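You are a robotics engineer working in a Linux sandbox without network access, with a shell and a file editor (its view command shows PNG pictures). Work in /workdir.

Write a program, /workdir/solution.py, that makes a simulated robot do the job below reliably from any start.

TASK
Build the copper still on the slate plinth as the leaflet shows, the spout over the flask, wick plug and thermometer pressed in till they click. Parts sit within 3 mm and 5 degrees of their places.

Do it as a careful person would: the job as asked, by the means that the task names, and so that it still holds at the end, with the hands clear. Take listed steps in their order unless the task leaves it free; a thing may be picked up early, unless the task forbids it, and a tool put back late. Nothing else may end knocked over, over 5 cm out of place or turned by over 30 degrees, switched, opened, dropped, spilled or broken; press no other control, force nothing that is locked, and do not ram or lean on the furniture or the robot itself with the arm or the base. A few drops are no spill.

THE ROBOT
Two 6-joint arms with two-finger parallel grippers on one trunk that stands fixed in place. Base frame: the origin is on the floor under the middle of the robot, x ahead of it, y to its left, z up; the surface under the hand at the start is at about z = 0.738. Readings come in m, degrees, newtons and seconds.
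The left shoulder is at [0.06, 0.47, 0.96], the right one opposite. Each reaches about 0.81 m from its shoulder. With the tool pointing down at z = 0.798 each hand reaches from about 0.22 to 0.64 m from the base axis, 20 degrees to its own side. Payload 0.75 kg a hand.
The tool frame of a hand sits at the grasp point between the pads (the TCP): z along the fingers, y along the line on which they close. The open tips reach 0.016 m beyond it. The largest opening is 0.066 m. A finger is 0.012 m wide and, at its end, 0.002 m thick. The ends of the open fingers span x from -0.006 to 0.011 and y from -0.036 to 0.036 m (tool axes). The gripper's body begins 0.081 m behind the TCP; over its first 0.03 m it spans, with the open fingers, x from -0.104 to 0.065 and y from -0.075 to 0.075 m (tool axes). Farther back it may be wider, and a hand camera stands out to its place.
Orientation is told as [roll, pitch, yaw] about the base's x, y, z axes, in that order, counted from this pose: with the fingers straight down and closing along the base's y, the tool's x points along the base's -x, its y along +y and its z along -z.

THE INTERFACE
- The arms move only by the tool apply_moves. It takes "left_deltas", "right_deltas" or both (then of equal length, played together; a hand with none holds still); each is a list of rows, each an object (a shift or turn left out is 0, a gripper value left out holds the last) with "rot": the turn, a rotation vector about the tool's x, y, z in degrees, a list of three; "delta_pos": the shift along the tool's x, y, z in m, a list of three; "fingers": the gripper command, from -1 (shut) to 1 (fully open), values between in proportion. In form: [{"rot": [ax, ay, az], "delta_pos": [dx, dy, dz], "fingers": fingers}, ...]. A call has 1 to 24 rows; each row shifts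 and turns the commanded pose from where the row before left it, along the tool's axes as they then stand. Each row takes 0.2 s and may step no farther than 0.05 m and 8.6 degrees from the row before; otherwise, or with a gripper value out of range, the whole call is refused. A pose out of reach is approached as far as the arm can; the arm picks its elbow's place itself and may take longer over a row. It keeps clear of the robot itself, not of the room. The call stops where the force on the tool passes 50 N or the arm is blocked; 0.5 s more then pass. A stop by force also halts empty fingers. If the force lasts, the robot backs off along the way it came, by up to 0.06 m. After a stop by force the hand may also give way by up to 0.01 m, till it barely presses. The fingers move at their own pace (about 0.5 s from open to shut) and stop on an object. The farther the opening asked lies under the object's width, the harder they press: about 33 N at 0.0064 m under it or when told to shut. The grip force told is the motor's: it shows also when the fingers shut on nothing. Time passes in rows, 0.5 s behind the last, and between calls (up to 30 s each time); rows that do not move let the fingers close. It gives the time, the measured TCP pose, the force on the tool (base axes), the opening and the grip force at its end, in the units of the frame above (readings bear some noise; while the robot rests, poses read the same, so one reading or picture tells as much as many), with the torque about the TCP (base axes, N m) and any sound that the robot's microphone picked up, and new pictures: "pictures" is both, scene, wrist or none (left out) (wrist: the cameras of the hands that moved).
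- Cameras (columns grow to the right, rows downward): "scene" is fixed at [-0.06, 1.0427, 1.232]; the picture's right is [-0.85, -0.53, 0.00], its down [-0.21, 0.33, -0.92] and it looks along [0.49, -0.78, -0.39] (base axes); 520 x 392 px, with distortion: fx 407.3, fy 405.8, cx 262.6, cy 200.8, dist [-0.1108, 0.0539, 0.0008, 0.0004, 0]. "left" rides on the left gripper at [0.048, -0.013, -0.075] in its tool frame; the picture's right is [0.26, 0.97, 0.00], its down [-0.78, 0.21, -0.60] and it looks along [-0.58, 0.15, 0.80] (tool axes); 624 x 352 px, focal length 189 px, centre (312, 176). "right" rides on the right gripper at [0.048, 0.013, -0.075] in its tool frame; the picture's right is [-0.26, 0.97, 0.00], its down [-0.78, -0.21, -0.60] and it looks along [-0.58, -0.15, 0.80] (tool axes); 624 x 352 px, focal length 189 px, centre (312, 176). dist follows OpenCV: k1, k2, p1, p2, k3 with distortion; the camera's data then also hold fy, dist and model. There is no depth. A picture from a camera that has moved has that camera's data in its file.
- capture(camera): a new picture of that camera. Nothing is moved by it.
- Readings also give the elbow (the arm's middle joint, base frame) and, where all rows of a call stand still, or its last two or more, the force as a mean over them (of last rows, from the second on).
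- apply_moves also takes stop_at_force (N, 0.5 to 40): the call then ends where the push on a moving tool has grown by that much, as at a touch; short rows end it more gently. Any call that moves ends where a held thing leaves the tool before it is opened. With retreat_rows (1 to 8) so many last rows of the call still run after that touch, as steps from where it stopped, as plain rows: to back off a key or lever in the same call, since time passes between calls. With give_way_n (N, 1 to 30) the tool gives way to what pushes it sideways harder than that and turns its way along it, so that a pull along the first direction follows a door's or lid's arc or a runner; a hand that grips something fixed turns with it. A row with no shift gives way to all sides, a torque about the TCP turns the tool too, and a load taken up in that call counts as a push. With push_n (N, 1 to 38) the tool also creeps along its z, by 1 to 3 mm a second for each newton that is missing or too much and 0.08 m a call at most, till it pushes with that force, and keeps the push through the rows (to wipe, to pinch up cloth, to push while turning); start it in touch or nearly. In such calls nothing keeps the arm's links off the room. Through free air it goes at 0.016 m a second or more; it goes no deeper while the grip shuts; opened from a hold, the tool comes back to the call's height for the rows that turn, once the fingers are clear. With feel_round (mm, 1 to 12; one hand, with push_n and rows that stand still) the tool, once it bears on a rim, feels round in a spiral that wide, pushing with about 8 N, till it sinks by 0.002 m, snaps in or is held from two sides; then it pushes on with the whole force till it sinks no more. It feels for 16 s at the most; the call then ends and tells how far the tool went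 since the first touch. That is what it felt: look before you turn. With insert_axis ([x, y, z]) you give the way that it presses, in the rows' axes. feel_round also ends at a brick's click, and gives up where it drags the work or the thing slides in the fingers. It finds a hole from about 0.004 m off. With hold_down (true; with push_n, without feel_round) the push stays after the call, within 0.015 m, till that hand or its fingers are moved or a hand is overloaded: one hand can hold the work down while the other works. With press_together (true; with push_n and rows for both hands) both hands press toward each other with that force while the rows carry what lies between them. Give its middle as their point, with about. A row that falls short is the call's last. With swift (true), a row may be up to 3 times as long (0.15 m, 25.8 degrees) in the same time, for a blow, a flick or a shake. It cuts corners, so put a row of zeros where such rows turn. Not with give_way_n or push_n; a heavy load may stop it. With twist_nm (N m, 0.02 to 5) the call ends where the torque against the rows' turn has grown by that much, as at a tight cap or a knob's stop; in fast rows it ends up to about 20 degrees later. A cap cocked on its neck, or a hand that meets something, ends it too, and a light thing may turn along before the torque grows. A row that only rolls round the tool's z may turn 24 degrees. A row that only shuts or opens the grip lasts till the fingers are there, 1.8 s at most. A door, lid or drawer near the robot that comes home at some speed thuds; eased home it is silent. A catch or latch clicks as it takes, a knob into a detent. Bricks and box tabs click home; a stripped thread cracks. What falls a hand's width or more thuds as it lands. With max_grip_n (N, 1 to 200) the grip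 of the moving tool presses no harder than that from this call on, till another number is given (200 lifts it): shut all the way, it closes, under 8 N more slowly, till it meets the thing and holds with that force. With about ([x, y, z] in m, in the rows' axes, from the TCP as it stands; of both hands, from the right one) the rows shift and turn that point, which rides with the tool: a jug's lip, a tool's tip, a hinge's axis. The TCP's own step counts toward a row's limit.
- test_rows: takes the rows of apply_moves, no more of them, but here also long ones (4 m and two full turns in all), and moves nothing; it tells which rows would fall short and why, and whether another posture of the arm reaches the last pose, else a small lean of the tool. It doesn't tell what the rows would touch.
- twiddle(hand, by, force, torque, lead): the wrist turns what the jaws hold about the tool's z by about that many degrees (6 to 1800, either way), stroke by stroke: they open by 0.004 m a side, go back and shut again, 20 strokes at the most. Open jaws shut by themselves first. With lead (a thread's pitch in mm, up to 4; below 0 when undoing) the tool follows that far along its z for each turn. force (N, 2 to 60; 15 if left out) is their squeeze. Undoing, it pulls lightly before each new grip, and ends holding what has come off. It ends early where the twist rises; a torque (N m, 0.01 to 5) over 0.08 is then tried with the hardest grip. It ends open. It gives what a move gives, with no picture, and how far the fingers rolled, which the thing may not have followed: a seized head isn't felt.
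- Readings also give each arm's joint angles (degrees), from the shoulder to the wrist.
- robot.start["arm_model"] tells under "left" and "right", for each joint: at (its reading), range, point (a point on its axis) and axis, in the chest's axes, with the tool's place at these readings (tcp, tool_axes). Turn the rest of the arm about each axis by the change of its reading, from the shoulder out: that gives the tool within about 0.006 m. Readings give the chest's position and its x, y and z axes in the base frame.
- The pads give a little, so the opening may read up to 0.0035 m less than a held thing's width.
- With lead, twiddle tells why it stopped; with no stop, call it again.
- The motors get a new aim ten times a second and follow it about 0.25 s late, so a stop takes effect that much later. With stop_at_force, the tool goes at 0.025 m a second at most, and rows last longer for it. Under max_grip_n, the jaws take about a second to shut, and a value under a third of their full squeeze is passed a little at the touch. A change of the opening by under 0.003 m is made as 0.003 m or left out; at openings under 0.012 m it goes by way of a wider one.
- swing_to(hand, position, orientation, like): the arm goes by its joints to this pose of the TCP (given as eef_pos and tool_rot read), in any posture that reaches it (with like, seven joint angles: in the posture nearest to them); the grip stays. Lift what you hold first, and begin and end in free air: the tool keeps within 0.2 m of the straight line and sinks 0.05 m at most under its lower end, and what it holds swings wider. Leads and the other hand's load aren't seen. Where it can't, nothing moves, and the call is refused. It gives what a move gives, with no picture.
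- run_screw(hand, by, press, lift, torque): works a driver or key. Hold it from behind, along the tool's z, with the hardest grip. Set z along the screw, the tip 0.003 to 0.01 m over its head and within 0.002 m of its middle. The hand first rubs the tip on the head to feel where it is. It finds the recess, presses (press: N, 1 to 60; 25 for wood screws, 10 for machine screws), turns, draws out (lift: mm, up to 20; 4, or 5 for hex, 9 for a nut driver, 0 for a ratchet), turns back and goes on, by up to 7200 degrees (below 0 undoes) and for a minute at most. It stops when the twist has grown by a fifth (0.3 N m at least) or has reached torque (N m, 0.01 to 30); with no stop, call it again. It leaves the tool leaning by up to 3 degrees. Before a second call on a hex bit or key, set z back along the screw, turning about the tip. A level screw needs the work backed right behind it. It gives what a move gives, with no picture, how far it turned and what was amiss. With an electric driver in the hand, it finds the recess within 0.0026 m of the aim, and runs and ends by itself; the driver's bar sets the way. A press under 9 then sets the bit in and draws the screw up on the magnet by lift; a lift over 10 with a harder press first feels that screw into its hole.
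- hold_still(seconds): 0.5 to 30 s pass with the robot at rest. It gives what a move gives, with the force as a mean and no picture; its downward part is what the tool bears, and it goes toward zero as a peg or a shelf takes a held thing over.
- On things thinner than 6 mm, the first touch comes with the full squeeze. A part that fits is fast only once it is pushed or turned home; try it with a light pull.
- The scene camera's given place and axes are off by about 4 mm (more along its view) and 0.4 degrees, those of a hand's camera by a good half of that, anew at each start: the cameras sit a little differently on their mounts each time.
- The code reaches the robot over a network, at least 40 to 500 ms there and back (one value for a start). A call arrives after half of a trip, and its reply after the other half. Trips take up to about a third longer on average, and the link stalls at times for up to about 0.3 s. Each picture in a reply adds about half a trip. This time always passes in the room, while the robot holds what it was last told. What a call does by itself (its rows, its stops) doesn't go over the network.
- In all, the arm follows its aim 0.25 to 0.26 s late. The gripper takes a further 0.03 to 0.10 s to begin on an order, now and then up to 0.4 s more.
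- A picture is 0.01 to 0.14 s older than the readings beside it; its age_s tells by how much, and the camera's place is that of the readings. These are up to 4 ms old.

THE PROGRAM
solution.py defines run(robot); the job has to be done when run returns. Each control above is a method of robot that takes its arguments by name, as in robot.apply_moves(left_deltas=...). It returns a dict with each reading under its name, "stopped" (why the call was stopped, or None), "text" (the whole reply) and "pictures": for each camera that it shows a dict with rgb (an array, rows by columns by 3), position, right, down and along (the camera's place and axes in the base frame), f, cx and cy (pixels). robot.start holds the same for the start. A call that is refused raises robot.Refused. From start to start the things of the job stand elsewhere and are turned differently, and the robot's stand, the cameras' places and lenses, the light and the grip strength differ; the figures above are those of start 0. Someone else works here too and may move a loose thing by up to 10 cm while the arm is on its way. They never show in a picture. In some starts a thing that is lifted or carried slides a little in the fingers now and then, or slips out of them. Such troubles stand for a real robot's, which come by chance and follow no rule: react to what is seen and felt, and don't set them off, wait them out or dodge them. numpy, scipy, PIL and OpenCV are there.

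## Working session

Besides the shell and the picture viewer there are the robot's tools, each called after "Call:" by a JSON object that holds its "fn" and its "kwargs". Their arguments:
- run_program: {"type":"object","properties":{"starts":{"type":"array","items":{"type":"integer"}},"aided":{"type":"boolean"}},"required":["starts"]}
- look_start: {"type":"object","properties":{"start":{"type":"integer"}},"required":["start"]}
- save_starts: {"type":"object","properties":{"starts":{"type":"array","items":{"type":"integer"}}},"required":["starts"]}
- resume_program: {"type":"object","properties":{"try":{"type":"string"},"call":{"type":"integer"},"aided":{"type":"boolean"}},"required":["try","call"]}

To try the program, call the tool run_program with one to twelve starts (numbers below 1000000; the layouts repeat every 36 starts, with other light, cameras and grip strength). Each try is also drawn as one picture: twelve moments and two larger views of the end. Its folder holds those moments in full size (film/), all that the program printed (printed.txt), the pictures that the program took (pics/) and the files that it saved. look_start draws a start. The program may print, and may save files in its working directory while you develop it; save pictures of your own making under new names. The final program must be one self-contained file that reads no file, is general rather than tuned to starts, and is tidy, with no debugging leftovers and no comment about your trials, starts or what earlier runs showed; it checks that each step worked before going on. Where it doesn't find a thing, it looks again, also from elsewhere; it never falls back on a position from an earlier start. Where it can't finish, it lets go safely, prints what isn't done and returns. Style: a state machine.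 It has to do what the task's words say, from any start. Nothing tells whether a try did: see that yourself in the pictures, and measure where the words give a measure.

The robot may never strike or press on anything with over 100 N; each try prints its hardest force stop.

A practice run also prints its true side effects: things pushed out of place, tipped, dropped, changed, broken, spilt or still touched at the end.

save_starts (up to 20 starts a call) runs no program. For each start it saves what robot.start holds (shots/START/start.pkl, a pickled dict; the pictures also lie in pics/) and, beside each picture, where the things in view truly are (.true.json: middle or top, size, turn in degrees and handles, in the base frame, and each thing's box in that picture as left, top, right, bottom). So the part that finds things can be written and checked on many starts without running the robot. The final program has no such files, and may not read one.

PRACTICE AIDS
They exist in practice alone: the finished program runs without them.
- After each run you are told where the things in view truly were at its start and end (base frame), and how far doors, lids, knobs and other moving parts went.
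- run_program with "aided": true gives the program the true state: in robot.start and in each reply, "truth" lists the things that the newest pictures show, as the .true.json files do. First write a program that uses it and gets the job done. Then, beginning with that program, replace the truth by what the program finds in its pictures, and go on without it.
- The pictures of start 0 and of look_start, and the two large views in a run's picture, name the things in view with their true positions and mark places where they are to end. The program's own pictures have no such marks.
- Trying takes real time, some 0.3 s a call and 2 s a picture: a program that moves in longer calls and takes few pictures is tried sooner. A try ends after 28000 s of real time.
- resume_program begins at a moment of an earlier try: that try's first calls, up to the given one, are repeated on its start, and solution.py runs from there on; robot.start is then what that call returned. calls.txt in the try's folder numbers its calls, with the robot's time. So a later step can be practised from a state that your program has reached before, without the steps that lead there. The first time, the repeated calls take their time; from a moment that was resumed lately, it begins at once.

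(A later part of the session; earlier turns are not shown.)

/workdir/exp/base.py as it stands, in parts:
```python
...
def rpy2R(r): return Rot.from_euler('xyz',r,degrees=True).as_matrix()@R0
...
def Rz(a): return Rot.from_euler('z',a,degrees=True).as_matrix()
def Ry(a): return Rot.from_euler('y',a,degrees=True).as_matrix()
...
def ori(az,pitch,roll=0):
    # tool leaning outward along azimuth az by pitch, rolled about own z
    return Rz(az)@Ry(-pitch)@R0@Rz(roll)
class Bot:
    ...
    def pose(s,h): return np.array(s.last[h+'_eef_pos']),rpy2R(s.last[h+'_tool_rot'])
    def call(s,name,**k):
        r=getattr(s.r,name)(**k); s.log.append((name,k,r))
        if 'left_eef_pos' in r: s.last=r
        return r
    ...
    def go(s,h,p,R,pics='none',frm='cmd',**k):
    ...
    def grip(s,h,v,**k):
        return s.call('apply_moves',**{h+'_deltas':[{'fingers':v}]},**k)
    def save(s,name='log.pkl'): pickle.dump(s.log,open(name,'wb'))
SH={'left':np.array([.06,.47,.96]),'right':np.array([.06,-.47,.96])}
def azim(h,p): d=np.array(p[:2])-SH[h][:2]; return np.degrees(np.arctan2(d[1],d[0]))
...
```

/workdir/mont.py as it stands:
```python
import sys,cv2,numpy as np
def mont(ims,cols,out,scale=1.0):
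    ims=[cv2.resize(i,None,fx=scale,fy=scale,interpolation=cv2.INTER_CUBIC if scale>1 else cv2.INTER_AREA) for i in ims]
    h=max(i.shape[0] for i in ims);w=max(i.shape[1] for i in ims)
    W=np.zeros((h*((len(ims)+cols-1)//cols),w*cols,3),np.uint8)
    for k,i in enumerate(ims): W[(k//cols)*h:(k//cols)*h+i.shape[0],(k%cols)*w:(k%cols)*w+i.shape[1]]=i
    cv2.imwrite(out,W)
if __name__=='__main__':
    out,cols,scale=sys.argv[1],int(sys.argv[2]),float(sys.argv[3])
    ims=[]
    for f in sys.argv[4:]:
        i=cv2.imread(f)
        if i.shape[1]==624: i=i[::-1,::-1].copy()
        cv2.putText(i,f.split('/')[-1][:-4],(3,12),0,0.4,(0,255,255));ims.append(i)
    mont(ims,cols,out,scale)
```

Call:
{"fn": "run_program", "kwargs": {"starts": [4], "aided": true}}

```text
start 4: the program ran to its end; ended at 92 s after 48 calls; force stops 0; side effects: none; picture: runs/005_start4/film.png
truly, at the start (base frame, m): slate plinth middle [0.367, 0.005, 0.751], turned -90.0 degrees; brass burner middle [0.348, 0.339, 0.751], turned -160.0 degrees; black stove ring middle [0.492, 0.033, 0.766], turned -39.0 degrees; copper boiler middle [0.422, 0.467, 0.777], turned 4.0 degrees; brass sieve middle [0.198, -0.066, 0.755], turned 34.0 degrees; copper column middle [0.365, 0.242, 0.762], turned -26.0 degrees; onion dome middle [0.274, 0.219, 0.769], turned -63.0 degrees; wooden pillar middle [0.53, -0.112, 0.778], turned -62.0 degrees; copper cooler middle [0.276, -0.39, 0.779], turned -16.0 degrees; cooling coil middle [0.218, 0.1, 0.784], turned 51.0 degrees; receiving flask middle [0.211, -0.164, 0.768], turned -30.0 degrees; swan neck pipe middle [0.429, -0.316, 0.79], turned -89.0 degrees; wick plug middle [0.418, -0.427, 0.747], turned -65.0 degrees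; round thermometer middle [0.513, -0.201, 0.751], turned 139.0 degrees; leaflet middle [0.616, 0.342, 0.87], turned -90.0 degrees; knurled spindle middle [0.32, 0.535, 0.788], turned -90.0 degrees
truly, at the end (base frame, m): slate plinth middle [0.367, 0.005, 0.751], turned -90.0 degrees; brass burner middle [0.348, 0.339, 0.751], turned -160.0 degrees; black stove ring middle [0.492, 0.033, 0.766], turned -39.0 degrees; copper boiler middle [0.422, 0.467, 0.777], turned 4.0 degrees; brass sieve middle [0.198, -0.066, 0.755], turned 34.0 degrees; copper column middle [0.365, 0.242, 0.762], turned -26.0 degrees; onion dome middle [0.274, 0.219, 0.769], turned -63.0 degrees; wooden pillar middle [0.53, -0.112, 0.778], turned -62.0 degrees; copper cooler middle [0.276, -0.39, 0.779], turned -16.0 degrees; cooling coil middle [0.218, 0.1, 0.784], turned 51.0 degrees; receiving flask middle [0.211, -0.164, 0.768], turned -30.0 degrees; swan neck pipe middle [0.429, -0.316, 0.79], turned -89.0 degrees; wick plug middle [0.418, -0.427, 0.747], turned -65.0 degrees; round thermometer middle [0.513, -0.201, 0.751], turned 139.0 degrees; black hand wheel middle [0.235, 0.541, 0.753], turned -90.0 degrees; peg board middle [0.274, 0.609, 0.763], turned -90.0 degrees
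] t 50.2
right cmd [ 0.198 -0.066  0.887] err mm [ 1.9 -1.2 41.2] deg [-1.1  0.1 -0.1] F [-0.6, 1.2, -2.3] t 51.7
right cmd [ 0.211 -0.164  0.887] err mm [ 0.6  0.5 48.1] deg [-0.4  0.2  0.1] F [2.0, 3.8, -0.7] t 53.4
receiving flask 28
right cmd [ 0.211 -0.164  0.824] err mm [ 0.8  1.7 56.3] deg [ 0.6 -0.3  0.1] F [-0.2, -0.1, 1.8] t 55.0
right cmd [ 0.211 -0.164  0.887] err mm [-1.1 -3.  44.9] deg [-0.7  0.4  0.1] F [0.9, 1.1, -2.8] t 56.6
right cmd [ 0.276 -0.39   0.887] err mm [-1.1 -1.3 52.4] deg [0.6 0.2 0.2] F [3.2, 0.5, 0.0] t 59.0
copper cooler 31
right cmd [ 0.276 -0.39   0.845] err mm [ 0.6 -0.7 55.4] deg [ 0.8 -0.2  0.2] F [1.3, -0.8, 0.3] t 60.4
right cmd [ 0.276 -0.39   0.887] err mm [-2.6 -1.9 47. ] deg [0.4 0.8 0.3] F [1.0, 0.7, -2.0] t 61.8
right cmd [ 0.418 -0.427  0.887] err mm [-3.3 -0.3 50.4] deg [0.8 0.3 0.1] F [-3.7, -0.6, -1.1] t 63.6
wick plug 34
right cmd [ 0.418 -0.427  0.783] err mm [-0.5  4.5 54. ] deg [ 0.7 -0.   0.1] F [0.4, -0.7, 2.5] t 65.4
right cmd [ 0.418 -0.427  0.887] err mm [-3.9  2.5 41.8] deg [0.6 1.5 0. ] F [-0.3, 1.0, -2.9] t 67.2
right cmd [ 0.429 -0.316  0.887] err mm [-1.6 -1.7 52.6] deg [ 0.6  0.  -0.4] F [-4.1, -1.2, -1.3] t 69.0
swan neck pipe 37
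right cmd [ 0.429 -0.316  0.856] err mm [ 1.3 -0.7 55.3] deg [ 0.7 -0.2 -0.4] F [0.7, 0.4, 1.8] t 70.4
right cmd [ 0.429 -0.316  0.887] err mm [-1.4 -1.  40.2] deg [ 0.1  1.3 -0.3] F [1.5, 0.8, -2.8] t 71.8
right cmd [ 0.513 -0.201  0.887] err mm [-2.5  0.1 50.6] deg [ 0.6  0.2 -0.3] F [-4.3, -2.7, -0.8] t 73.7
round thermometer 40
right cmd [ 0.513 -0.201  0.789] err mm [ 2.6  2.3 56.9] deg [ 0.8 -0.2 -0.1] F [0.1, 0.3, 0.9] t 75.5
right cmd [ 0.513 -0.201  0.887] err mm [-0.9  0.3 35.9] deg [-0.3  1.7 -0.1] F [0.5, 0.1, -1.8] t 77.3
right cmd [ 0.53  -0.112  0.887] err mm [-2.4  1.1 52.8] deg [0.  0.7 0.1] F [-4.7, -3.9, -0.3] t 78.9
wooden pillar 43
right cmd [ 0.53  -0.112  0.844] err mm [-0.2  3.  56.2] deg [0.6 0.  0.1] F [0.0, -0.4, 2.3] t 80.3
right cmd [ 0.53  -0.112  0.887] err mm [-2.5  0.9 32.4] deg [-0.6  1.6  0.2] F [0.6, 1.1, -2.4] t 81.8
right cmd [0.367 0.005 0.887] err mm [-0.6  1.9 46.9] deg [-0.3  0.2  0.2] F [-2.4, -1.8, -1.5] t 84.0
slate plinth 46
right cmd [0.367 0.005 0.789] err mm [-0.3  1.1 58.2] deg [ 0.6 -0.4  0.1] F [0.7, 0.7, 2.5] t 85.7
right cmd [0.367 0.005 0.887] err mm [-1.6 -1.7 36.2] deg [-1.2  0.8  0.1] F [1.2, 1.0, -3.4] t 87.5
right cmd [ 0.25 -0.4   1.02] err mm [ 0.4 -1.1 51. ] deg [ 0.8 -0.2 -0.1] F [3.1, 1.1, 0.4] t 91.4
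```

Call:
{"fn": "save_starts", "kwargs": {"starts": [36,37,38,40,41,52,77]}}

```text
shots/36: start.pkl, pics/000_scene.true.json, pics/000_right.true.json, pics/000_left.true.json
shots/37: start.pkl, pics/000_scene.true.json, pics/000_right.true.json, pics/000_left.true.json
shots/38: start.pkl, pics/000_scene.true.json, pics/000_right.true.json, pics/000_left.true.json
shots/40: start.pkl, pics/000_scene.true.json, pics/000_right.true.json, pics/000_left.true.json
shots/41: start.pkl, pics/000_scene.true.json, pics/000_right.true.json, pics/000_left.true.json
shots/52: start.pkl, pics/000_scene.true.json, pics/000_right.true.json, pics/000_left.true.json
shots/77: start.pkl, pics/000_scene.true.json, pics/000_right.true.json, pics/000_left.true.json
```

```bash
cd /workdir; head -c 3800 runs/005_start4/printed.txt; ls runs/005_start4/pics | wc -l; python3 - <<'E'
import json
for s in (0,36,4,40,5,41,77,16,52):
    T={}
    for c in ('scene','left','right'):
        for t in json.load(open(f'shots/{s}/pics/000_{c}.true.json'))['things']: T.setdefault(t['name'],t)
    print(s,[(T[n]['centre'],T[n]['yaw'],T[n]['tilt']) for n in ('slate plinth','wick plug','round thermometer')], json.load(open(f'shots/{s}/pics/000_scene.json'))['position'],json.load(open(f'shots/{s}/pics/000_left.json'))['f'],json.load(open(f'shots/{s}/pics/000_right.json')))
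E
```

```text
[{'name': 'slate plinth', 'centre': [0.367, 0.005, 0.751], 'size': [0.3, 0.12, 0.027], 'yaw': -90.0, 'tilt': 0, 'foot_top_z': [0.737, 0.764]}, {'name': 'brass burner', 'centre': [0.348, 0.339, 0.751], 'size': [0.042, 0.042, 0.028], 'yaw': -160.0, 'tilt': 0, 'foot_top_z': [0.737, 0.765]}, {'name': 'black stove ring', 'centre': [0.492, 0.033, 0.766], 'size': [0.06, 0.06, 0.058], 'yaw': -39.0, 'tilt': 0, 'foot_top_z': [0.737, 0.795]}, {'name': 'copper boiler', 'centre': [0.422, 0.467, 0.777], 'size': [0.084, 0.084, 0.08], 'yaw': 4.0, 'tilt': 0, 'foot_top_z': [0.737, 0.817]}, {'name': 'brass sieve
right cmd [ 0.25 -0.4   1.02] err mm [ 0.9 -1.4 -1.4] deg [ 0.4  0.2 -0.1] F [3.2, 1.1, 0.7] t 2.9
left cmd [0.492 0.033 0.887] err mm [ 0.6  3.3 -0.1] deg [0.5 0.5 0.3] F [-4.5, 5.0, -0.1] t 5.6
black stove ring 3
left cmd [0.492 0.033 0.82 ] err mm [ 3.5 -0.4  5.1] deg [-0.2 -0.3  0.2] F [0.6, -0.4, 1.5] t 7.2
left cmd [0.492 0.033 0.887] err mm [ -0.7   2.5 -19.8] deg [ 1.4  1.4 -0.1] F [-0.4, 0.1, -2.8] t 8.8
left cmd [0.348 0.339 0.887] err mm [ 2.3 -3.  -0.8] deg [-0.4  0.3 -0. ] F [4.2, -1.5, -0.5] t 12.1
brass burner 6
left cmd [0.348 0.339 0.79 ] err mm [ 2.4 -2.1  5. ] deg [-0.6 -0.5  0.2] F [1.3, -0.6, 1.8] t 14.0
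left cmd [0.348 0.339 0.887] err mm [-5.8  0.8 -7.1] deg [-0.1  0.9 -0. ] F [-0.3, 0.2, -2.9] t 15.8
left cmd [0.422 0.467 0.887] err mm [-1.5 -0.2 -1.2] deg [-0.7 -0.2 -0.1] F [-3.9, 1.2, 0.2] t 17.6
copper boiler 9
left cmd [0.422 0.467 0.842] err mm [1.2 0.2 3.4] deg [-0.6 -0.6 -0. ] F [0.0, 0.1, 1.9] t 19.1
left cmd [0.422 0.467 0.887] err mm [-4.  -0.9 -8.6] deg [-0.7  1.1 -0. ] F [-0.6, -0.9, -3.6] t 20.5
left cmd [0.365 0.242 0.887] err mm [-0.5 -0.4  1.5] deg [-0.5 -0.1  0.6] F [-4.1, 2.9, -0.3] t 22.9
copper column 12
left cmd [0.365 0.242 0.812] err mm [ 4.4 -3.2  5.4] deg [-0.6 -0.5  0.1] F [0.2, -0.2, 2.4] t 24.5
left cmd [0.365 0.242 0.887] err mm [-1.3  0.2 -8.9] deg [ 0.5  1.1 -0.1] F [0.5, 0.2, -3.6] t 26.1
left cmd [0.274 0.219 0.887] err mm [ 0.2  1.7 -2.3] deg [0.3 0.4 0. ] F [3.5, -3.0, -0.1] t 27.9
onion dome 15
left cmd [0.274 0.219 0.826] err mm [ 3.8 -1.9  4. ] deg [-0.5 -0.4  0.1] F [0.4, -1.5, 2.5] t 29.5
left cmd [0.274 0.219 0.887] err mm [-2.5  3.4 -6.6] deg [0.7 0.7 0.2] F [-0.9, -0.3, -3.2] t 31.2
left cmd [0.218 0.1   0.887] err mm [-0.1  2.6  1.7] deg [ 0.3 -0.1  0.2] F [-2.6, 4.5, -0.7] t 33.0
cooling coil 18
left cmd [0.218 0.1   0.856] err mm [ 2.1 -2.4  5.5] deg [-0.1 -0.3  0.2] F [0.3, -0.5, 2.0] t 34.4
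left cmd [0.218 0.1   0.887] err mm [-0.6  3.4 -9.3] deg [1.5 0.4 0.2] F [0.6, -0.4, -2.5] t 35.8
left cmd [0.367 0.005 0.887] err mm [-2.1  2.5 -0.4] deg [ 0.4 -0.1 -0.1] F [-3.8, 5.6, -0.2] t 37.8
slate plinth 21
left cmd [0.367 0.005 0.789] err mm [ 1.9 -2.2  7.9] deg [-0.4 -0.4 -0.1] F [1.1, -0.9, 0.9] t 39.7
left cmd [0.367 0.005 0.887] err mm [ -0.9   3.5 -18. ] deg [ 1.5  0.9 -0.2] F [0.5, -1.0, -2.4] t 41.5
left cmd [0.25 0.4  1.02] err mm [ 2.  -2.2 -0.7] deg [-0.4 -0.3 -0.3] F [3.0, -1.4, 1.3] t 45.4
right cmd [ 0.198 -0.066  0.887] err mm [ 1.6 -2.9  1.9] deg [ 0.  -0.2 -0.5] F [-1.8, -3.9, -0.7] t 48.8
brass sieve 25
right cmd [ 0.198 -0.066  0.797] err mm [ 3.5  1.3 55.3] deg [ 0.6 -0.5 -0.1] F [-0.6, -0.1, 1.6] t 50.2
right cmd [ 0.198 -0.066  0.887] err mm [ 1.9 -1.2 41.2] deg [-1.1  0.1 -0.1] F [-0.6, 1.2, -2.3] t 51.7
right cmd [ 0.211 -0.164  0.887] err mm [ 0.6  0.5 48.1] deg [-0.4  0.2  0.1] F [2.0, 3.8, -0.7] t 53.4
receiving flask 28
right cmd [ 0.211 -0.164  0.824] err mm [ 0.8  1.7 56.3] deg [ 0.6 -0.3  0.1] F [-0.2, -0.1, 1.8] t 55.0
right cmd [ 0.211 -0.164  0.887] err mm [-1.1 -3.  44.9] deg [-0.7  0.4  0.1] F [0.9, 1.1, -2.8] t 56.6
right cmd [ 0.276 -0.39   0.887] err mm [-1.1 -1.3 52.4] deg [0.6 0.2 0.2] F [3.2, 0.5, 0.0] t 59.0
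copper cooler 31
right cmd66
0 [([0.447, 0.114, 0.751], -83.0, 0), ([0.558, -0.162, 0.755], -29.0, 90), ([0.613, -0.03, 0.751], -104.0, 0)] [-0.06, 1.0427, 1.232] 188.9 {'position': [0.2404, 0.0098, 1.0681], 'right': [0.2511, 0.9678, -0.0181], 'down': [0.7814, -0.1917, 0.5938], 'along': [0.5712, -0.1633, -0.8044], 'f': 188.9, 'cx': 312.0, 'cy': 176.0, 'age_s': 0.024}
36 [([0.447, 0.114, 0.751], -83.0, 0), ([0.558, -0.162, 0.755], -29.0, 90), ([0.613, -0.03, 0.751], -104.0, 0)] [0.093, 1.0867, 1.2602] 188.9 {'position': [0.2371, -0.0333, 1.1499], 'right': [0.2519, 0.9676, -0.0159], 'down': [0.7814, -0.1937, 0.5932], 'along': [0.5709, -0.1618, -0.8049], 'f': 188.9, 'cx': 312.0, 'cy': 176.0, 'age_s': 0.088}
4 [([0.367, 0.005, 0.751], -90.0, 0), ([0.418, -0.427, 0.747], -65.0, 84), ([0.513, -0.201, 0.751], 139.0, 0)] [-0.1089, 0.0547, 2.2065] 188.9 {'position': [0.2265, -0.076, 1.1318], 'right': [0.2524, 0.9675, -0.0155], 'down': [0.7805, -0.1941, 0.5942], 'along': [0.5719, -0.1621, -0.8041], 'f': 188.9, 'cx': 312.0, 'cy': 176.0, 'age_s': 0.093}
40 [([0.367, 0.005, 0.751], -90.0, 0), ([0.42, -0.433, 0.746], 3.0, 90), ([0.513, -0.201, 0.751], 139.0, 0)] [0.2136, 1.0034, 1.1058] 188.9 {'position': [0.2995, -0.0422, 1.0551], 'right': [0.2516, 0.9677, -0.0184], 'down': [0.7828, -0.1922, 0.5919], 'along': [0.5692, -0.1634, -0.8058], 'f': 188.9, 'cx': 312.0, 'cy': 176.0, 'age_s': 0.025}
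5 [([0.516, -0.037, 0.762], -97.0, 0), ([0.585, -0.325, 0.758], 116.0, 90), ([0.357, -0.454, 0.764], 171.0, 90)] [0.0402, 0.178, 1.8986] 188.9 {'position': [0.2324, -0.0564, 1.1274], 'right': [0.2529, 0.9673, -0.0172], 'down': [0.7818, -0.1939, 0.5927], 'along': [0.57, -0.1633, -0.8053], 'f': 188.9, 'cx': 312.0, 'cy': 176.0, 'age_s': 0.108}
41 [([0.516, -0.037, 0.762], -97.0, 0), ([0.585, -0.325, 0.758], 116.0, 90), ([0.382, -0.454, 0.764], 174.0, 90)] [0.0278, 0.9651, 1.2111] 188.9 {'position': [0.2866, -0.098, 1.0756], 'right': [0.2508, 0.9679, -0.0161], 'down': [0.7846, -0.1935, 0.5891], 'along': [0.567, -0.1604, -0.8079], 'f': 188.9, 'cx': 312.0, 'cy': 176.0, 'age_s': 0.069}
77 [([0.516, -0.037, 0.762], -97.0, 0), ([0.585, -0.325, 0.758], 116.0, 90), ([0.347, -0.452, 0.764], 171.0, 90)] [0.1973, 0.9895, 1.2665] 188.9 {'position': [0.2335, -0.0499, 1.1237], 'right': [0.2538, 0.9671, -0.0174], 'down': [0.7809, -0.1943, 0.5936], 'along': [0.5707, -0.1643, -0.8046], 'f': 188.9, 'cx': 312.0, 'cy': 176.0, 'age_s': 0.04}
16 [([0.478, -0.062, 0.756], 172.0, 0), ([0.386, -0.399, 0.752], 167.0, 129), ([0.564, -0.342, 0.756], 6.0, 0)] [-0.1291, 1.1915, 1.384] 188.9 {'position': [0.2687, -0.1439, 1.145], 'right': [0.2521, 0.9676, -0.0142], 'down': [0.7827, -0.1952, 0.5909], 'along': [0.569, -0.1601, -0.8066], 'f': 188.9, 'cx': 312.0, 'cy': 176.0, 'age_s': 0.029}
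52 [([0.478, -0.062, 0.756], 172.0, 0), ([0.386, -0.399, 0.752], 167.0, 129), ([0.564, -0.342, 0.756], 6.0, 0)] [0.324, 0.9763, 1.1385] 188.9 {'position': [0.35, -0.2897, 1.1078], 'right': [0.2552, 0.9668, -0.0131], 'down': [0.7855, -0.1995, 0.5859], 'along': [0.5639, -0.1598, -0.8102], 'f': 188.9, 'cx': 312.0, 'cy': 176.0, 'age_s': 0.125}
```

```bash
cd /workdir; python3 - <<'E'
import pickle,cv2,numpy as np
from mont import mont
L=pickle.load(open('runs/005_start4/log.pkl','rb'))
print(L[25][2]['text'][:300]); print(L[25][2]['stopped'], [k for k in L[25][2] if k not in L[24][2]], L[25][2]['text'][-400:])
ims=[]
for i,(n,k,r) in enumerate(L):
    if i in (3,6,9,12,15,18,21,20):
        for c,p in r.get('pictures',{}).items():
            im=p['rgb'][::-1,::-1,::-1][40:,130:500].copy(); cv2.putText(im,str(i),(3,12),0,0.4,(0,255,255)); ims.append(im)
mont(ims,4,'v/m.png',1.35)
E
```

```text
time_s: 50.2
left_eef_pos: [0.2516, 0.398, 1.0191]
left_tool_rot: [-0.4, -0.2, -0.3]
left_ft_force: [3.5, -2.2, 0.1]
left_moment: [-0.01, -0.12, 0.03]
left_grip_width: 0.066
left_finger_force: 0.1
left_joint angles: [20.2, -29.2, 0.0, 125.4, 0.4, 83.6, 19.8]
left_elbow: [-0.0289, 0.5031, 1.2511]
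rig
None ['right hand out of reach, approached as far as the arm can'] t angles: [70.9, 23.3, 0.0, 98.9, -0.3, 57.2, 0.0]
right_elbow: [0.1169, -0.306, 1.212]
right hand out of reach, approached as far as the arm can: row 2 (row 2: the arm would meet the robot's body; short by 0.021 m and 0.0 degrees)
right joints allow a turn about the tool's z of: [170.0, -170.0]
chest position: [-0.0001, 0.0001, 0.96]
chest axes: [[1.0, 0.0, 0.0], [0.0, 1.0, 0.0], [0.0, 0.0, 1.0]]
```

View /workdir/v/m.png

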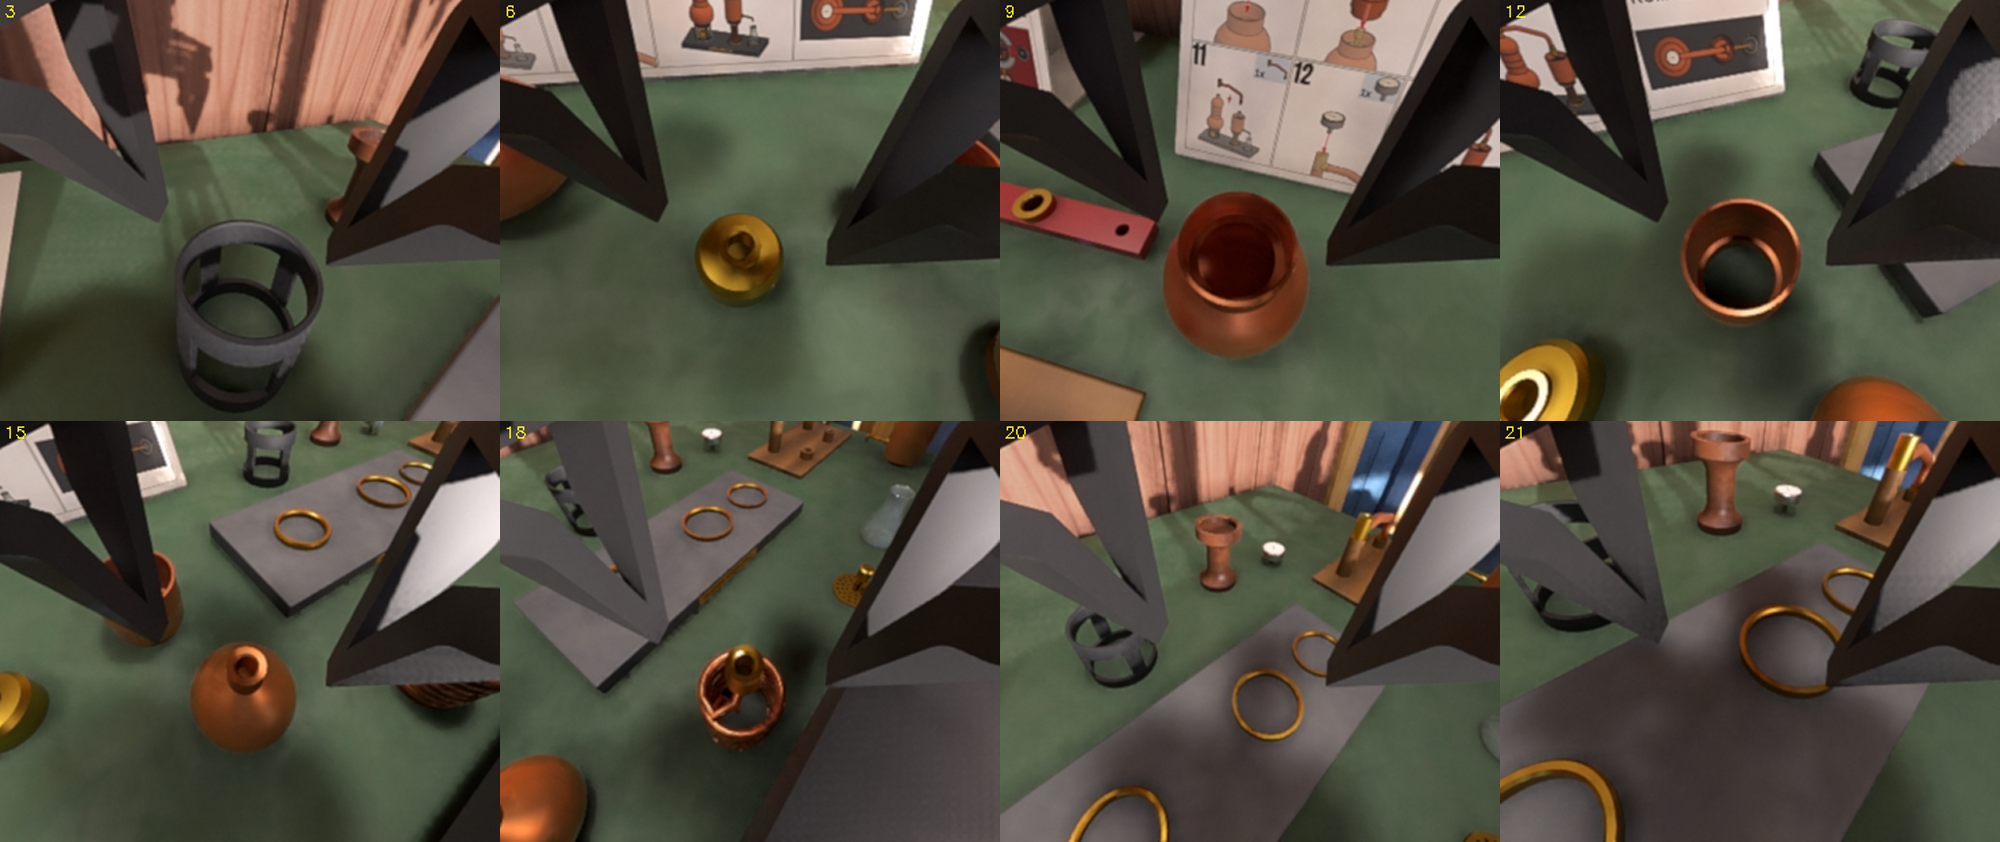

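```bash
cd /workdir; python3 - <<'E'
import pickle,cv2,numpy as np
from mont import mont
L=pickle.load(open('runs/005_start4/log.pkl','rb'))
ims=[]
for i,(n,k,r) in enumerate(L):
    if i in (25,28,31,34,37,40,43,46):
        for c,p in r.get('pictures',{}).items():
            im=p['rgb'][::-1,::-1,::-1][40:,130:500].copy(); cv2.putText(im,str(i),(3,12),0,0.4,(0,255,255)); ims.append(im)
mont(ims,4,'v/m.png',1.35)
E
```

```text
(no output)
```

View /workdir/v/m.png

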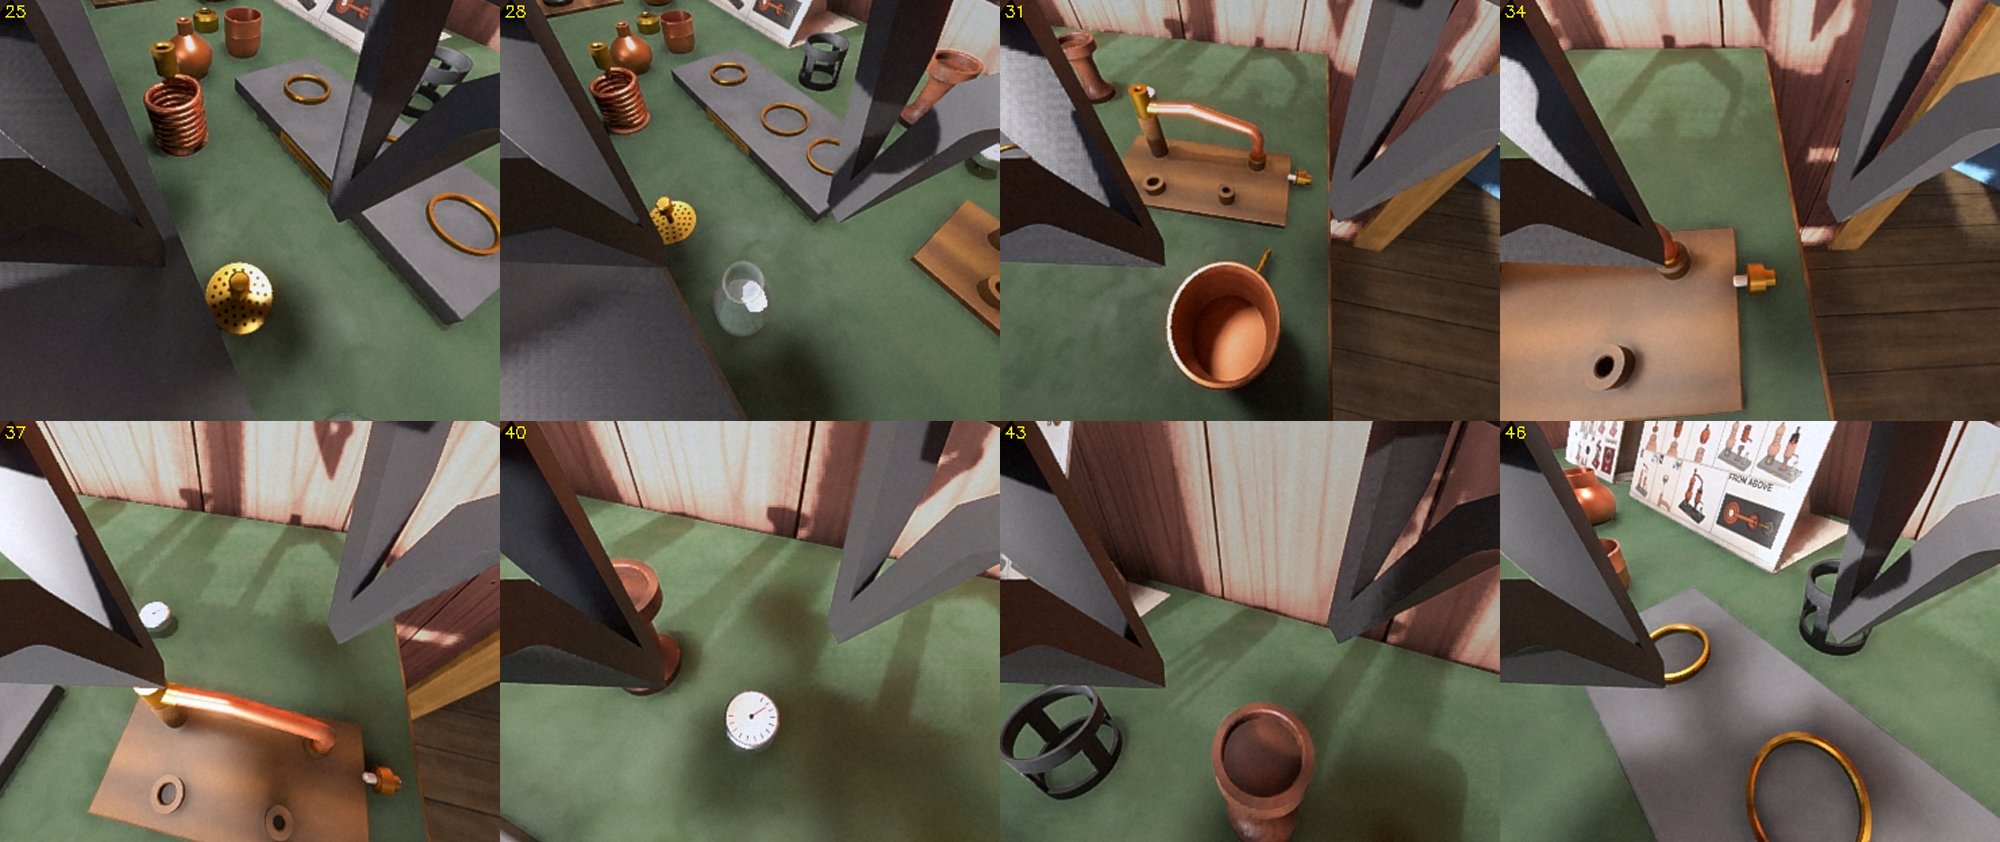

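```bash
cd /workdir; cat > exp/kin.py <<'E'
SG={'left':-1,'right':1}
def fk(h,q):
    # q: az, sh, el, r1, wp, r2 (degrees, unmirrored)
    A=Rz(q[0]); F=A@Ry(q[1]+q[2]); R=F@Rz(q[3])@Ry(q[4])@Rz(q[5])
    return SH[h]+A@Ry(q[1])@[.06,0,.3]+F[:,2]*.3+R[:,2]*.2,R
def q_read(h,r):
    a=r[h+'_joint angles'];s=SG[h]
    return np.array([s*a[0],a[1],a[3],s*a[4],a[5],s*a[6]])
def ik(h,p,R,near=None):
    w=p-R[:,2]*.2-SH[h]; az=np.degrees(np.arctan2(w[1],w[0])); r=np.hypot(w[0],w[1]); d=np.linalg.norm(w)
    L1=np.hypot(.06,.3);L2=.3
    if d>L1+L2: return None
    a=np.arccos((L1*L1+d*d-L2*L2)/(2*L1*d)); b=np.arccos((L2*L2+d*d-L1*L1)/(2*L2*d)); t=np.arctan2(r,w[2])
    q2=np.degrees(t-a-np.arctan2(.06,.3)); q4=np.degrees(t+b)-q2
    M=(Rz(az)@Ry(q2+q4)).T@R
    e=Rot.from_matrix(M).as_euler('ZYZ',degrees=True)
    c=[np.r_[az,q2,q4,e],np.r_[az,q2,q4,(e[0]+360)%360-180,-e[1],(e[2]+360)%360-180]]
    near=np.zeros(6) if near is None else near
    return min(c,key=lambda q:abs(q[3]-near[3]))
E
cat > t1.py <<'E'
exec(open('exp/base.py').read());exec(open('exp/kin.py').read())
np.set_printoptions(precision=2,suppress=True,linewidth=170)
for s in (0,1,5,9,30):
    d=pickle.load(open(f'shots/{s}/start.pkl','rb'))
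    for h in SH:
        m=d['arm_model'][h]; P=np.array(m['point'])
        print(s,h,P[1]*1e3,np.linalg.norm(P[3]-P[1])*1e3,np.linalg.norm(P[5]-P[3])*1e3,np.linalg.norm(np.array(m['tcp'])-P[5])*1e3,d['chest position'])
L=pickle.load(open('runs/005_start4/log.pkl','rb'))
cmd={h:(np.array(L[0][2][h+'_eef_pos']),rpy2R(L[0][2][h+'_tool_rot'])) for h in SH}
qp={h:q_read(h,L[0][2]) for h in SH}
for n,k,r in L[1:25]:
    h='left' if 'left_deltas' in k else 'right'
    p,R=cmd[h]
    for row in k[h+'_deltas']:
        p=p+R@row['delta_pos']; R=R@Rot.from_rotvec(row['rot'],degrees=True).as_matrix()
    cmd[h]=p,R
    q=q_read(h,r); pm,Rm=fk(h,q)
    qi=ik(h,np.array(r[h+'_eef_pos']),rpy2R(r[h+'_tool_rot']),q)
    print(h[0],'fk',(pm-r[h+'_eef_pos'])*1e3,'dq',np.round(q-qp[h]),'q-cmd',qi-ik(h,p,R,q)); qp[h]=q
E
python3 t1.py
```

```text
0 left [ 60. 470.   0.] 305.8295930743132 300.03228159649757 199.8226463642197 [-0.0002, -0.0, 0.9601]
0 right [  60. -470.    0.] 305.88608990929936 300.00216665884267 199.72894131797722 [-0.0002, -0.0, 0.9601]
1 left [ 60. 470.   0.] 305.8287102284545 300.01016649440396 199.72385936587548 [0.0001, -0.0001, 0.9599]
1 right [  60. -470.    0.] 305.8222195982496 299.9908498604582 199.73429850679125 [0.0001, -0.0001, 0.9599]
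5 left [ 60. 470.   0.] 305.87201571899317 300.0804225536881 199.81851766040103 [0.0001, 0.0001, 0.9598]
5 right [  60. -470.    0.] 305.8600006538939 299.9710986078492 199.83105364282096 [0.0001, 0.0001, 0.9598]
9 left [ 60. 470.   0.] 305.8594448435425 299.99858332998843 199.73006784157468 [-0.0001, -0.0001, 0.96]
9 right [  60. -470.    0.] 305.8035644004171 300.03014848511475 199.73407320735237 [-0.0001, -0.0001, 0.96]
30 left [ 60. 470.   0.] 305.82591453308856 299.9684316724011 199.7242849530322 [0.0001, -0.0, 0.96]
30 right [  60. -470.    0.] 305.87226091948907 300.00028333319955 199.72686349111876 [0.0001, -0.0, 0.96]
r fk [ 0.5   0.27 -0.01] dq [-41. -46.  56.   0. -12. -41.] q-cmd [-0.9   0.14  0.17  0.45 -0.26 -0.84]
l fk [ 0.24 -0.26 -0.3 ] dq [ -4.  32. -25.   0. -30.  41.] q-cmd [ 0.25  0.03 -0.22  0.04  0.89 -0.1 ]
l fk [-0.18 -0.62 -1.05] dq [ -0.   5.   4.   0. -10.   0.] q-cmd [ 0.18 -0.09 -0.76  0.11  0.45 -0.04]
l fk [ 0.46 -0.28 -0.46] dq [ 0. -3. -4. -0.  9.  0.] q-cmd [ 0.14  2.05 -0.4  -0.09  0.35  0.25]
l fk [ 0.5  -0.42 -0.14] dq [ 21. -42.  61.  -1.   2.   0.] q-cmd [-0.01  0.7  -0.72 -0.61  0.12  0.38]
l fk [ 0.04 -0.01 -0.24] dq [  0.  12.   6.   0. -19.   0.] q-cmd [ 0.02 -0.76 -0.25 -0.5   0.31  0.27]
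l fk [ 0.46  0.11 -0.25] dq [  0. -13.  -4.   0.  18.   0.] q-cmd [ 0.01  0.37  1.19 -0.61 -0.76  0.41]
l fk [0.34 0.22 0.01] dq [ 24.   7. -11.  -0.   3.   0.] q-cmd [ 0.36 -0.23  0.6  -0.83 -0.56  0.93]
l fk [ 0.16  0.03 -0.44] dq [ 0.  5.  2.  0. -8.  0.] q-cmd [ 0.37 -0.55  0.02 -0.79 -0.07  0.9 ]
l fk [ 0.06 -0.33 -0.36] dq [-0. -4. -2.  0.  8. -0.] q-cmd [ 0.24  0.87  0.71 -0.82 -0.48  0.71]
l fk [ 0.3   0.09 -0.45] dq [-36.   2.  -5.   0.   2.  -1.] q-cmd [ 0.06 -0.4   0.25 -0.35 -0.26 -0.34]
l fk [ 0.52  0.08 -0.53] dq [  0.   9.   3.   0. -12.   1.] q-cmd [ 0.11 -0.33 -0.83 -0.27  0.36  0.22]
l fk [ 0.26  0.12 -0.45] dq [-0. -7. -3.  0. 12.  0.] q-cmd [ 0.06  1.37 -0.04 -0.34 -0.13  0.36]
l fk [-0.07 -0.1  -0.82] dq [-13.  -9.  12.   0.  -3.  -0.] q-cmd [ 0.28  0.35  0.06 -0.12  0.08  0.29]
l fk [ 0.56 -0.08 -0.15] dq [  0.   7.   3.   0. -12.  -0.] q-cmd [ 0.29 -0.32 -0.59 -0.    0.3   0.14]
l fk [ 0.17  0.2  -0.22] dq [-0. -7. -3. -0. 11. -0.] q-cmd [ 0.12  0.63  0.7  -0.12 -0.33  0.03]
l fk [-0.33 -0.46 -0.17] dq [-18.  11. -17.   0.   6.  -0.] q-cmd [ 0.03 -0.44  0.3   0.23  0.34 -0.25]
l fk [ 0.43 -0.66 -0.23] dq [ 0.  3.  1.  0. -5.  0.] q-cmd [ 0.04 -0.21 -0.93  0.24  0.93 -0.27]
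l fk [-0.11 -0.6  -0.14] dq [-0. -2. -1.  0.  5.  0.] q-cmd [ 0.01  1.23  0.16  0.22  0.21 -0.27]
l fk [ 0.18 -0.25 -0.41] dq [ 10.  19. -34.   0.   2.   0.] q-cmd [-0.15 -0.5   0.94  0.34 -0.2  -0.17]
l fk [-0.28 -0.36 -0.58] dq [  0.   8.   4.  -0. -12.   0.] q-cmd [ 0.01 -0.57 -0.51  0.09  0.52  0.09]
l fk [ 0.15 -0.63 -0.65] dq [ 0. -6. -4.  0. 12.  0.] q-cmd [ 0.11  1.61  0.45  0.05 -0.33  0.31]
l fk [ 0.7   0.19 -0.02] dq [ 36. -68.  56.  -0.  21. -20.] q-cmd [-0.12  0.26 -0.04 -0.27 -0.64  0.21]
r fk [ 0.15  0.58 -0.46] dq [ 52.  49. -28.  -1. -21. -19.] q-cmd [-0.24 -0.59  0.53 -0.22 -0.04  0.41]
```

```bash
cd /workdir; cat > exp/e3.py <<'E'
def run(robot):
    np.set_printoptions(precision=2,suppress=True,linewidth=170)
    b=Bot(robot)
    def rep(tag,h='left'):
        q=q_read(h,b.last); qi=ik(h,*b.pose(h),q); qc=ik(h,*b.cmd[h],q)
        print('   ',tag,'q-cmd',qi-qc,'err',(b.pose(h)[0]-b.cmd[h][0])*1e3,'F',b.last[h+'_ft_force'],b.last['time_s'])
    def step(h,d,pics='none'):
        p,R=b.cmd[h]; b.cmd[h]=(p+d,R)
        b.call('apply_moves',**{h+'_deltas':[{'delta_pos':list(R.T@d)}]},pictures=pics)
    b.go('right',[0.3,-0.42,1.0],ori(0,0))
    p=np.array([0.44,0.08,0.88]); R=ori(azim('left',p),25)
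    b.go('left',p,R,pics='wrist'); rep('arr')
    for i in range(2): b.call('hold_still',seconds=2); rep('hold')
    for i in range(2): b.call('apply_moves',left_deltas=[{}]*5); rep('zero')
    for ax in (2,0,1):
        for sg,n in ((1,10),(-1,20),(1,10)) if ax==2 else ((1,5),(-1,10),(1,5)):
            for i in range(n):
                d=np.zeros(3); d[ax]=sg*0.003
                step('left',d,'wrist' if i%5==4 else 'none'); rep(f'ax{ax} {sg}')
            b.call('hold_still',seconds=2); rep('hold')
    for h,p in (('left',[0.33,0.16,0.93]),('right',[0.62,-0.13,0.93])):
        b.go(h,p,ori(azim(h,p),0 if h=='left' else 30))
        for g in (1,0.5,0,-0.5,-1):
            b.grip(h,g); r=b.call('apply_moves',**{h+'_deltas':[{}]},pictures='wrist'); print(len(b.log)-1,h,g,r[h+'_grip_width'],r[h+'_finger_force'])
    b.save()
E
cat exp/base.py exp/kin.py exp/e3.py > solution.py
```

```text
(no output)
```

Call:
{"fn": "run_program", "kwargs": {"starts": [7], "aided": true}}

```text
start 7: the program ran to its end; ended at 168 s after 117 calls; force stops 0; side effects: none; picture: runs/007_start7/film.png
truly, at the start (base frame, m): slate plinth middle [0.494, 0.022, 0.759], turned 86.0 degrees; brass burner middle [0.342, 0.085, 0.759], turned -8.0 degrees; black stove ring middle [0.636, 0.022, 0.774], turned -132.0 degrees; copper boiler middle [0.593, 0.241, 0.785], turned 78.0 degrees; brass sieve middle [0.386, 0.278, 0.763], turned -62.0 degrees; copper column middle [0.577, 0.359, 0.77], turned -59.0 degrees; onion dome middle [0.345, 0.376, 0.777], turned -41.0 degrees; wooden pillar middle [0.325, -0.017, 0.786], turned 133.0 degrees; copper cooler middle [0.321, -0.421, 0.787], turned -16.0 degrees; cooling coil middle [0.38, -0.26, 0.792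], turned 60.0 degrees; receiving flask middle [0.617, -0.466, 0.776], turned 133.0 degrees; swan neck pipe middle [0.507, -0.338, 0.798], turned -94.0 degrees; wick plug middle [0.637, -0.259, 0.755], turned -176.0 degrees; round thermometer middle [0.598, -0.198, 0.759], turned 49.0 degrees
truly, at the end (base frame, m): slate plinth middle [0.494, 0.022, 0.759], turned 86.0 degrees; brass burner middle [0.342, 0.085, 0.759], turned -8.0 degrees; black stove ring middle [0.636, 0.022, 0.774], turned -132.0 degrees; copper boiler middle [0.593, 0.241, 0.785], turned 78.0 degrees; brass sieve middle [0.386, 0.278, 0.763], turned -62.0 degrees; copper column middle [0.577, 0.359, 0.77], turned -59.0 degrees; onion dome middle [0.345, 0.376, 0.777], turned -41.0 degrees; wooden pillar middle [0.325, -0.017, 0.786], turned 133.0 degrees; copper cooler middle [0.321, -0.421, 0.787], turned -16.0 degrees; cooling coil middle [0.38, -0.26, 0.792], turned 60.0 degrees; receiving flask middle [0.617, -0.466, 0.776], turned 133.0 degrees; swan neck pipe middle [0.507, -0.338, 0.798], turned -94.0 degrees; round thermometer middle [0.598, -0.198, 0.759], turned 49.0 degrees; pipe holder middle [0.482, -0.336, 0.778], turned -94.0 degrees; knurled spindle middle [0.508, 0.495, 0.796], turned -96.0 degrees; black hand wheel middle [0.424, 0.511, 0.761], turned -96.0 degrees
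.05  0.49 -0.09] err [-0.8 -2.  -2.7] F [2.0, -3.9, 0.5] 106.7
    ax1 1 q-cmd [-0.15  0.97 -0.6  -0.07  0.53 -0.03] err [-0.9 -1.3 -6.2] F [3.0, -4.2, -0.5] 107.8
    ax1 1 q-cmd [-0.14  1.15 -0.47 -0.06  0.42 -0.03] err [-1.3 -0.8 -8.5] F [3.7, -4.8, -1.6] 109.0
    hold q-cmd [-0.14  1.13 -0.43 -0.06  0.4  -0.03] err [-1.4 -0.7 -8.5] F [4.1, -4.2, -0.3] 112.1
    ax1 -1 q-cmd [ 0.11  0.77  0.17 -0.18  0.15  0.21] err [-1.4  2.3 -8.5] F [1.7, -2.0, -2.1] 113.2
    ax1 -1 q-cmd [ 0.16  0.45  0.43 -0.16 -0.08  0.14] err [-1.2  2.8 -6.7] F [-1.0, 2.0, -1.9] 114.3
    ax1 -1 q-cmd [ 0.24  0.12  0.52 -0.23 -0.25  0.27] err [-0.4  2.9 -4. ] F [-1.4, 1.2, -0.4] 115.5
    ax1 -1 q-cmd [ 0.18 -0.25  0.49 -0.19 -0.24  0.19] err [-0.2  2.1 -0.3] F [-2.4, 3.5, -0.4] 116.6
    ax1 -1 q-cmd [ 0.19 -0.58  0.37 -0.2   0.01  0.2 ] err [0.1 1.9 3.2] F [-3.0, 3.5, 0.8] 117.7
    ax1 -1 q-cmd [ 0.24 -0.49  0.45 -0.3  -0.17  0.41] err [0.3 2.1 2.1] F [-2.7, 4.2, -0.7] 119.0
    ax1 -1 q-cmd [ 0.23 -0.45  0.28 -0.29 -0.03  0.4 ] err [0.6 1.7 2.6] F [-2.7, 3.9, -0.3] 120.2
    ax1 -1 q-cmd [ 0.27 -0.45  0.29 -0.24 -0.04  0.3 ] err [0.9 2.  2.6] F [-3.3, 4.4, 0.8] 121.3
    ax1 -1 q-cmd [ 0.15 -0.38  0.18 -0.23  0.    0.28] err [0.4 1.  2.6] F [-2.7, 4.6, 0.7] 122.5
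    ax1 -1 q-cmd [ 0.25 -0.42  0.16 -0.23  0.06  0.28] err [1.1 1.7 3. ] F [-3.4, 4.4, 0.6] 123.6
    hold q-cmd [ 0.25 -0.41  0.11 -0.23  0.1   0.28] err [1.2 1.6 3.2] F [-2.9, 3.7, -0.4] 126.8
    ax1 1 q-cmd [-0.03 -0.02 -0.58  0.05  0.4  -0.1 ] err [ 1.2 -1.5  3.2] F [1.4, -1.1, 0.7] 127.9
    ax1 1 q-cmd [-0.24  0.37 -0.68  0.12  0.41 -0.26] err [-0.2 -2.8  0. ] F [1.9, -1.9, 0.3] 129.2
    ax1 1 q-cmd [-0.19  0.7  -0.54  0.08  0.34 -0.19] err [-0.6 -1.8 -3.9] F [2.3, -2.7, -0.7] 130.3
    ax1 1 q-cmd [-0.21  1.14 -0.73  0.1   0.39 -0.22] err [-0.5 -2.1 -7. ] F [3.3, -3.4, -0.8] 131.5
    ax1 1 q-cmd [-0.22  1.38 -0.51  0.04  0.33 -0.09] err [ -1.6  -1.2 -10.5] F [3.4, -4.0, -1.0] 132.6
    hold q-cmd [-0.23  1.33 -0.46  0.05  0.33 -0.1 ] err [ -1.8  -1.1 -10.3] F [5.4, -5.1, -0.8] 135.8
left cmd [0.33 0.16 0.93] err mm [ 3.8 -2.  -4.4] deg [0.  0.1 0. ] F [2.7, -3.7, -1.4] t 137.8
98 left 1 0.0661 0.1
100 left 0.5 0.0499 0.0
102 left 0 0.0331 0.1
104 left -0.5 0.0171 0.0
106 left -1 0.0 19.0
right cmd [ 0.62 -0.13  0.93] err mm [-1.1 -0.5 -1.5] deg [ 0.   0.6 -0.2] F [-4.4, -1.6, 0.9] t 154.9
109 right 1 0.0661 0.0
111 right 0.5 0.0499 0.0
113 right 0 0.0331 0.1
115 right -0.5 0.0171 0.1
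117 right -1 0.0 19.1
```

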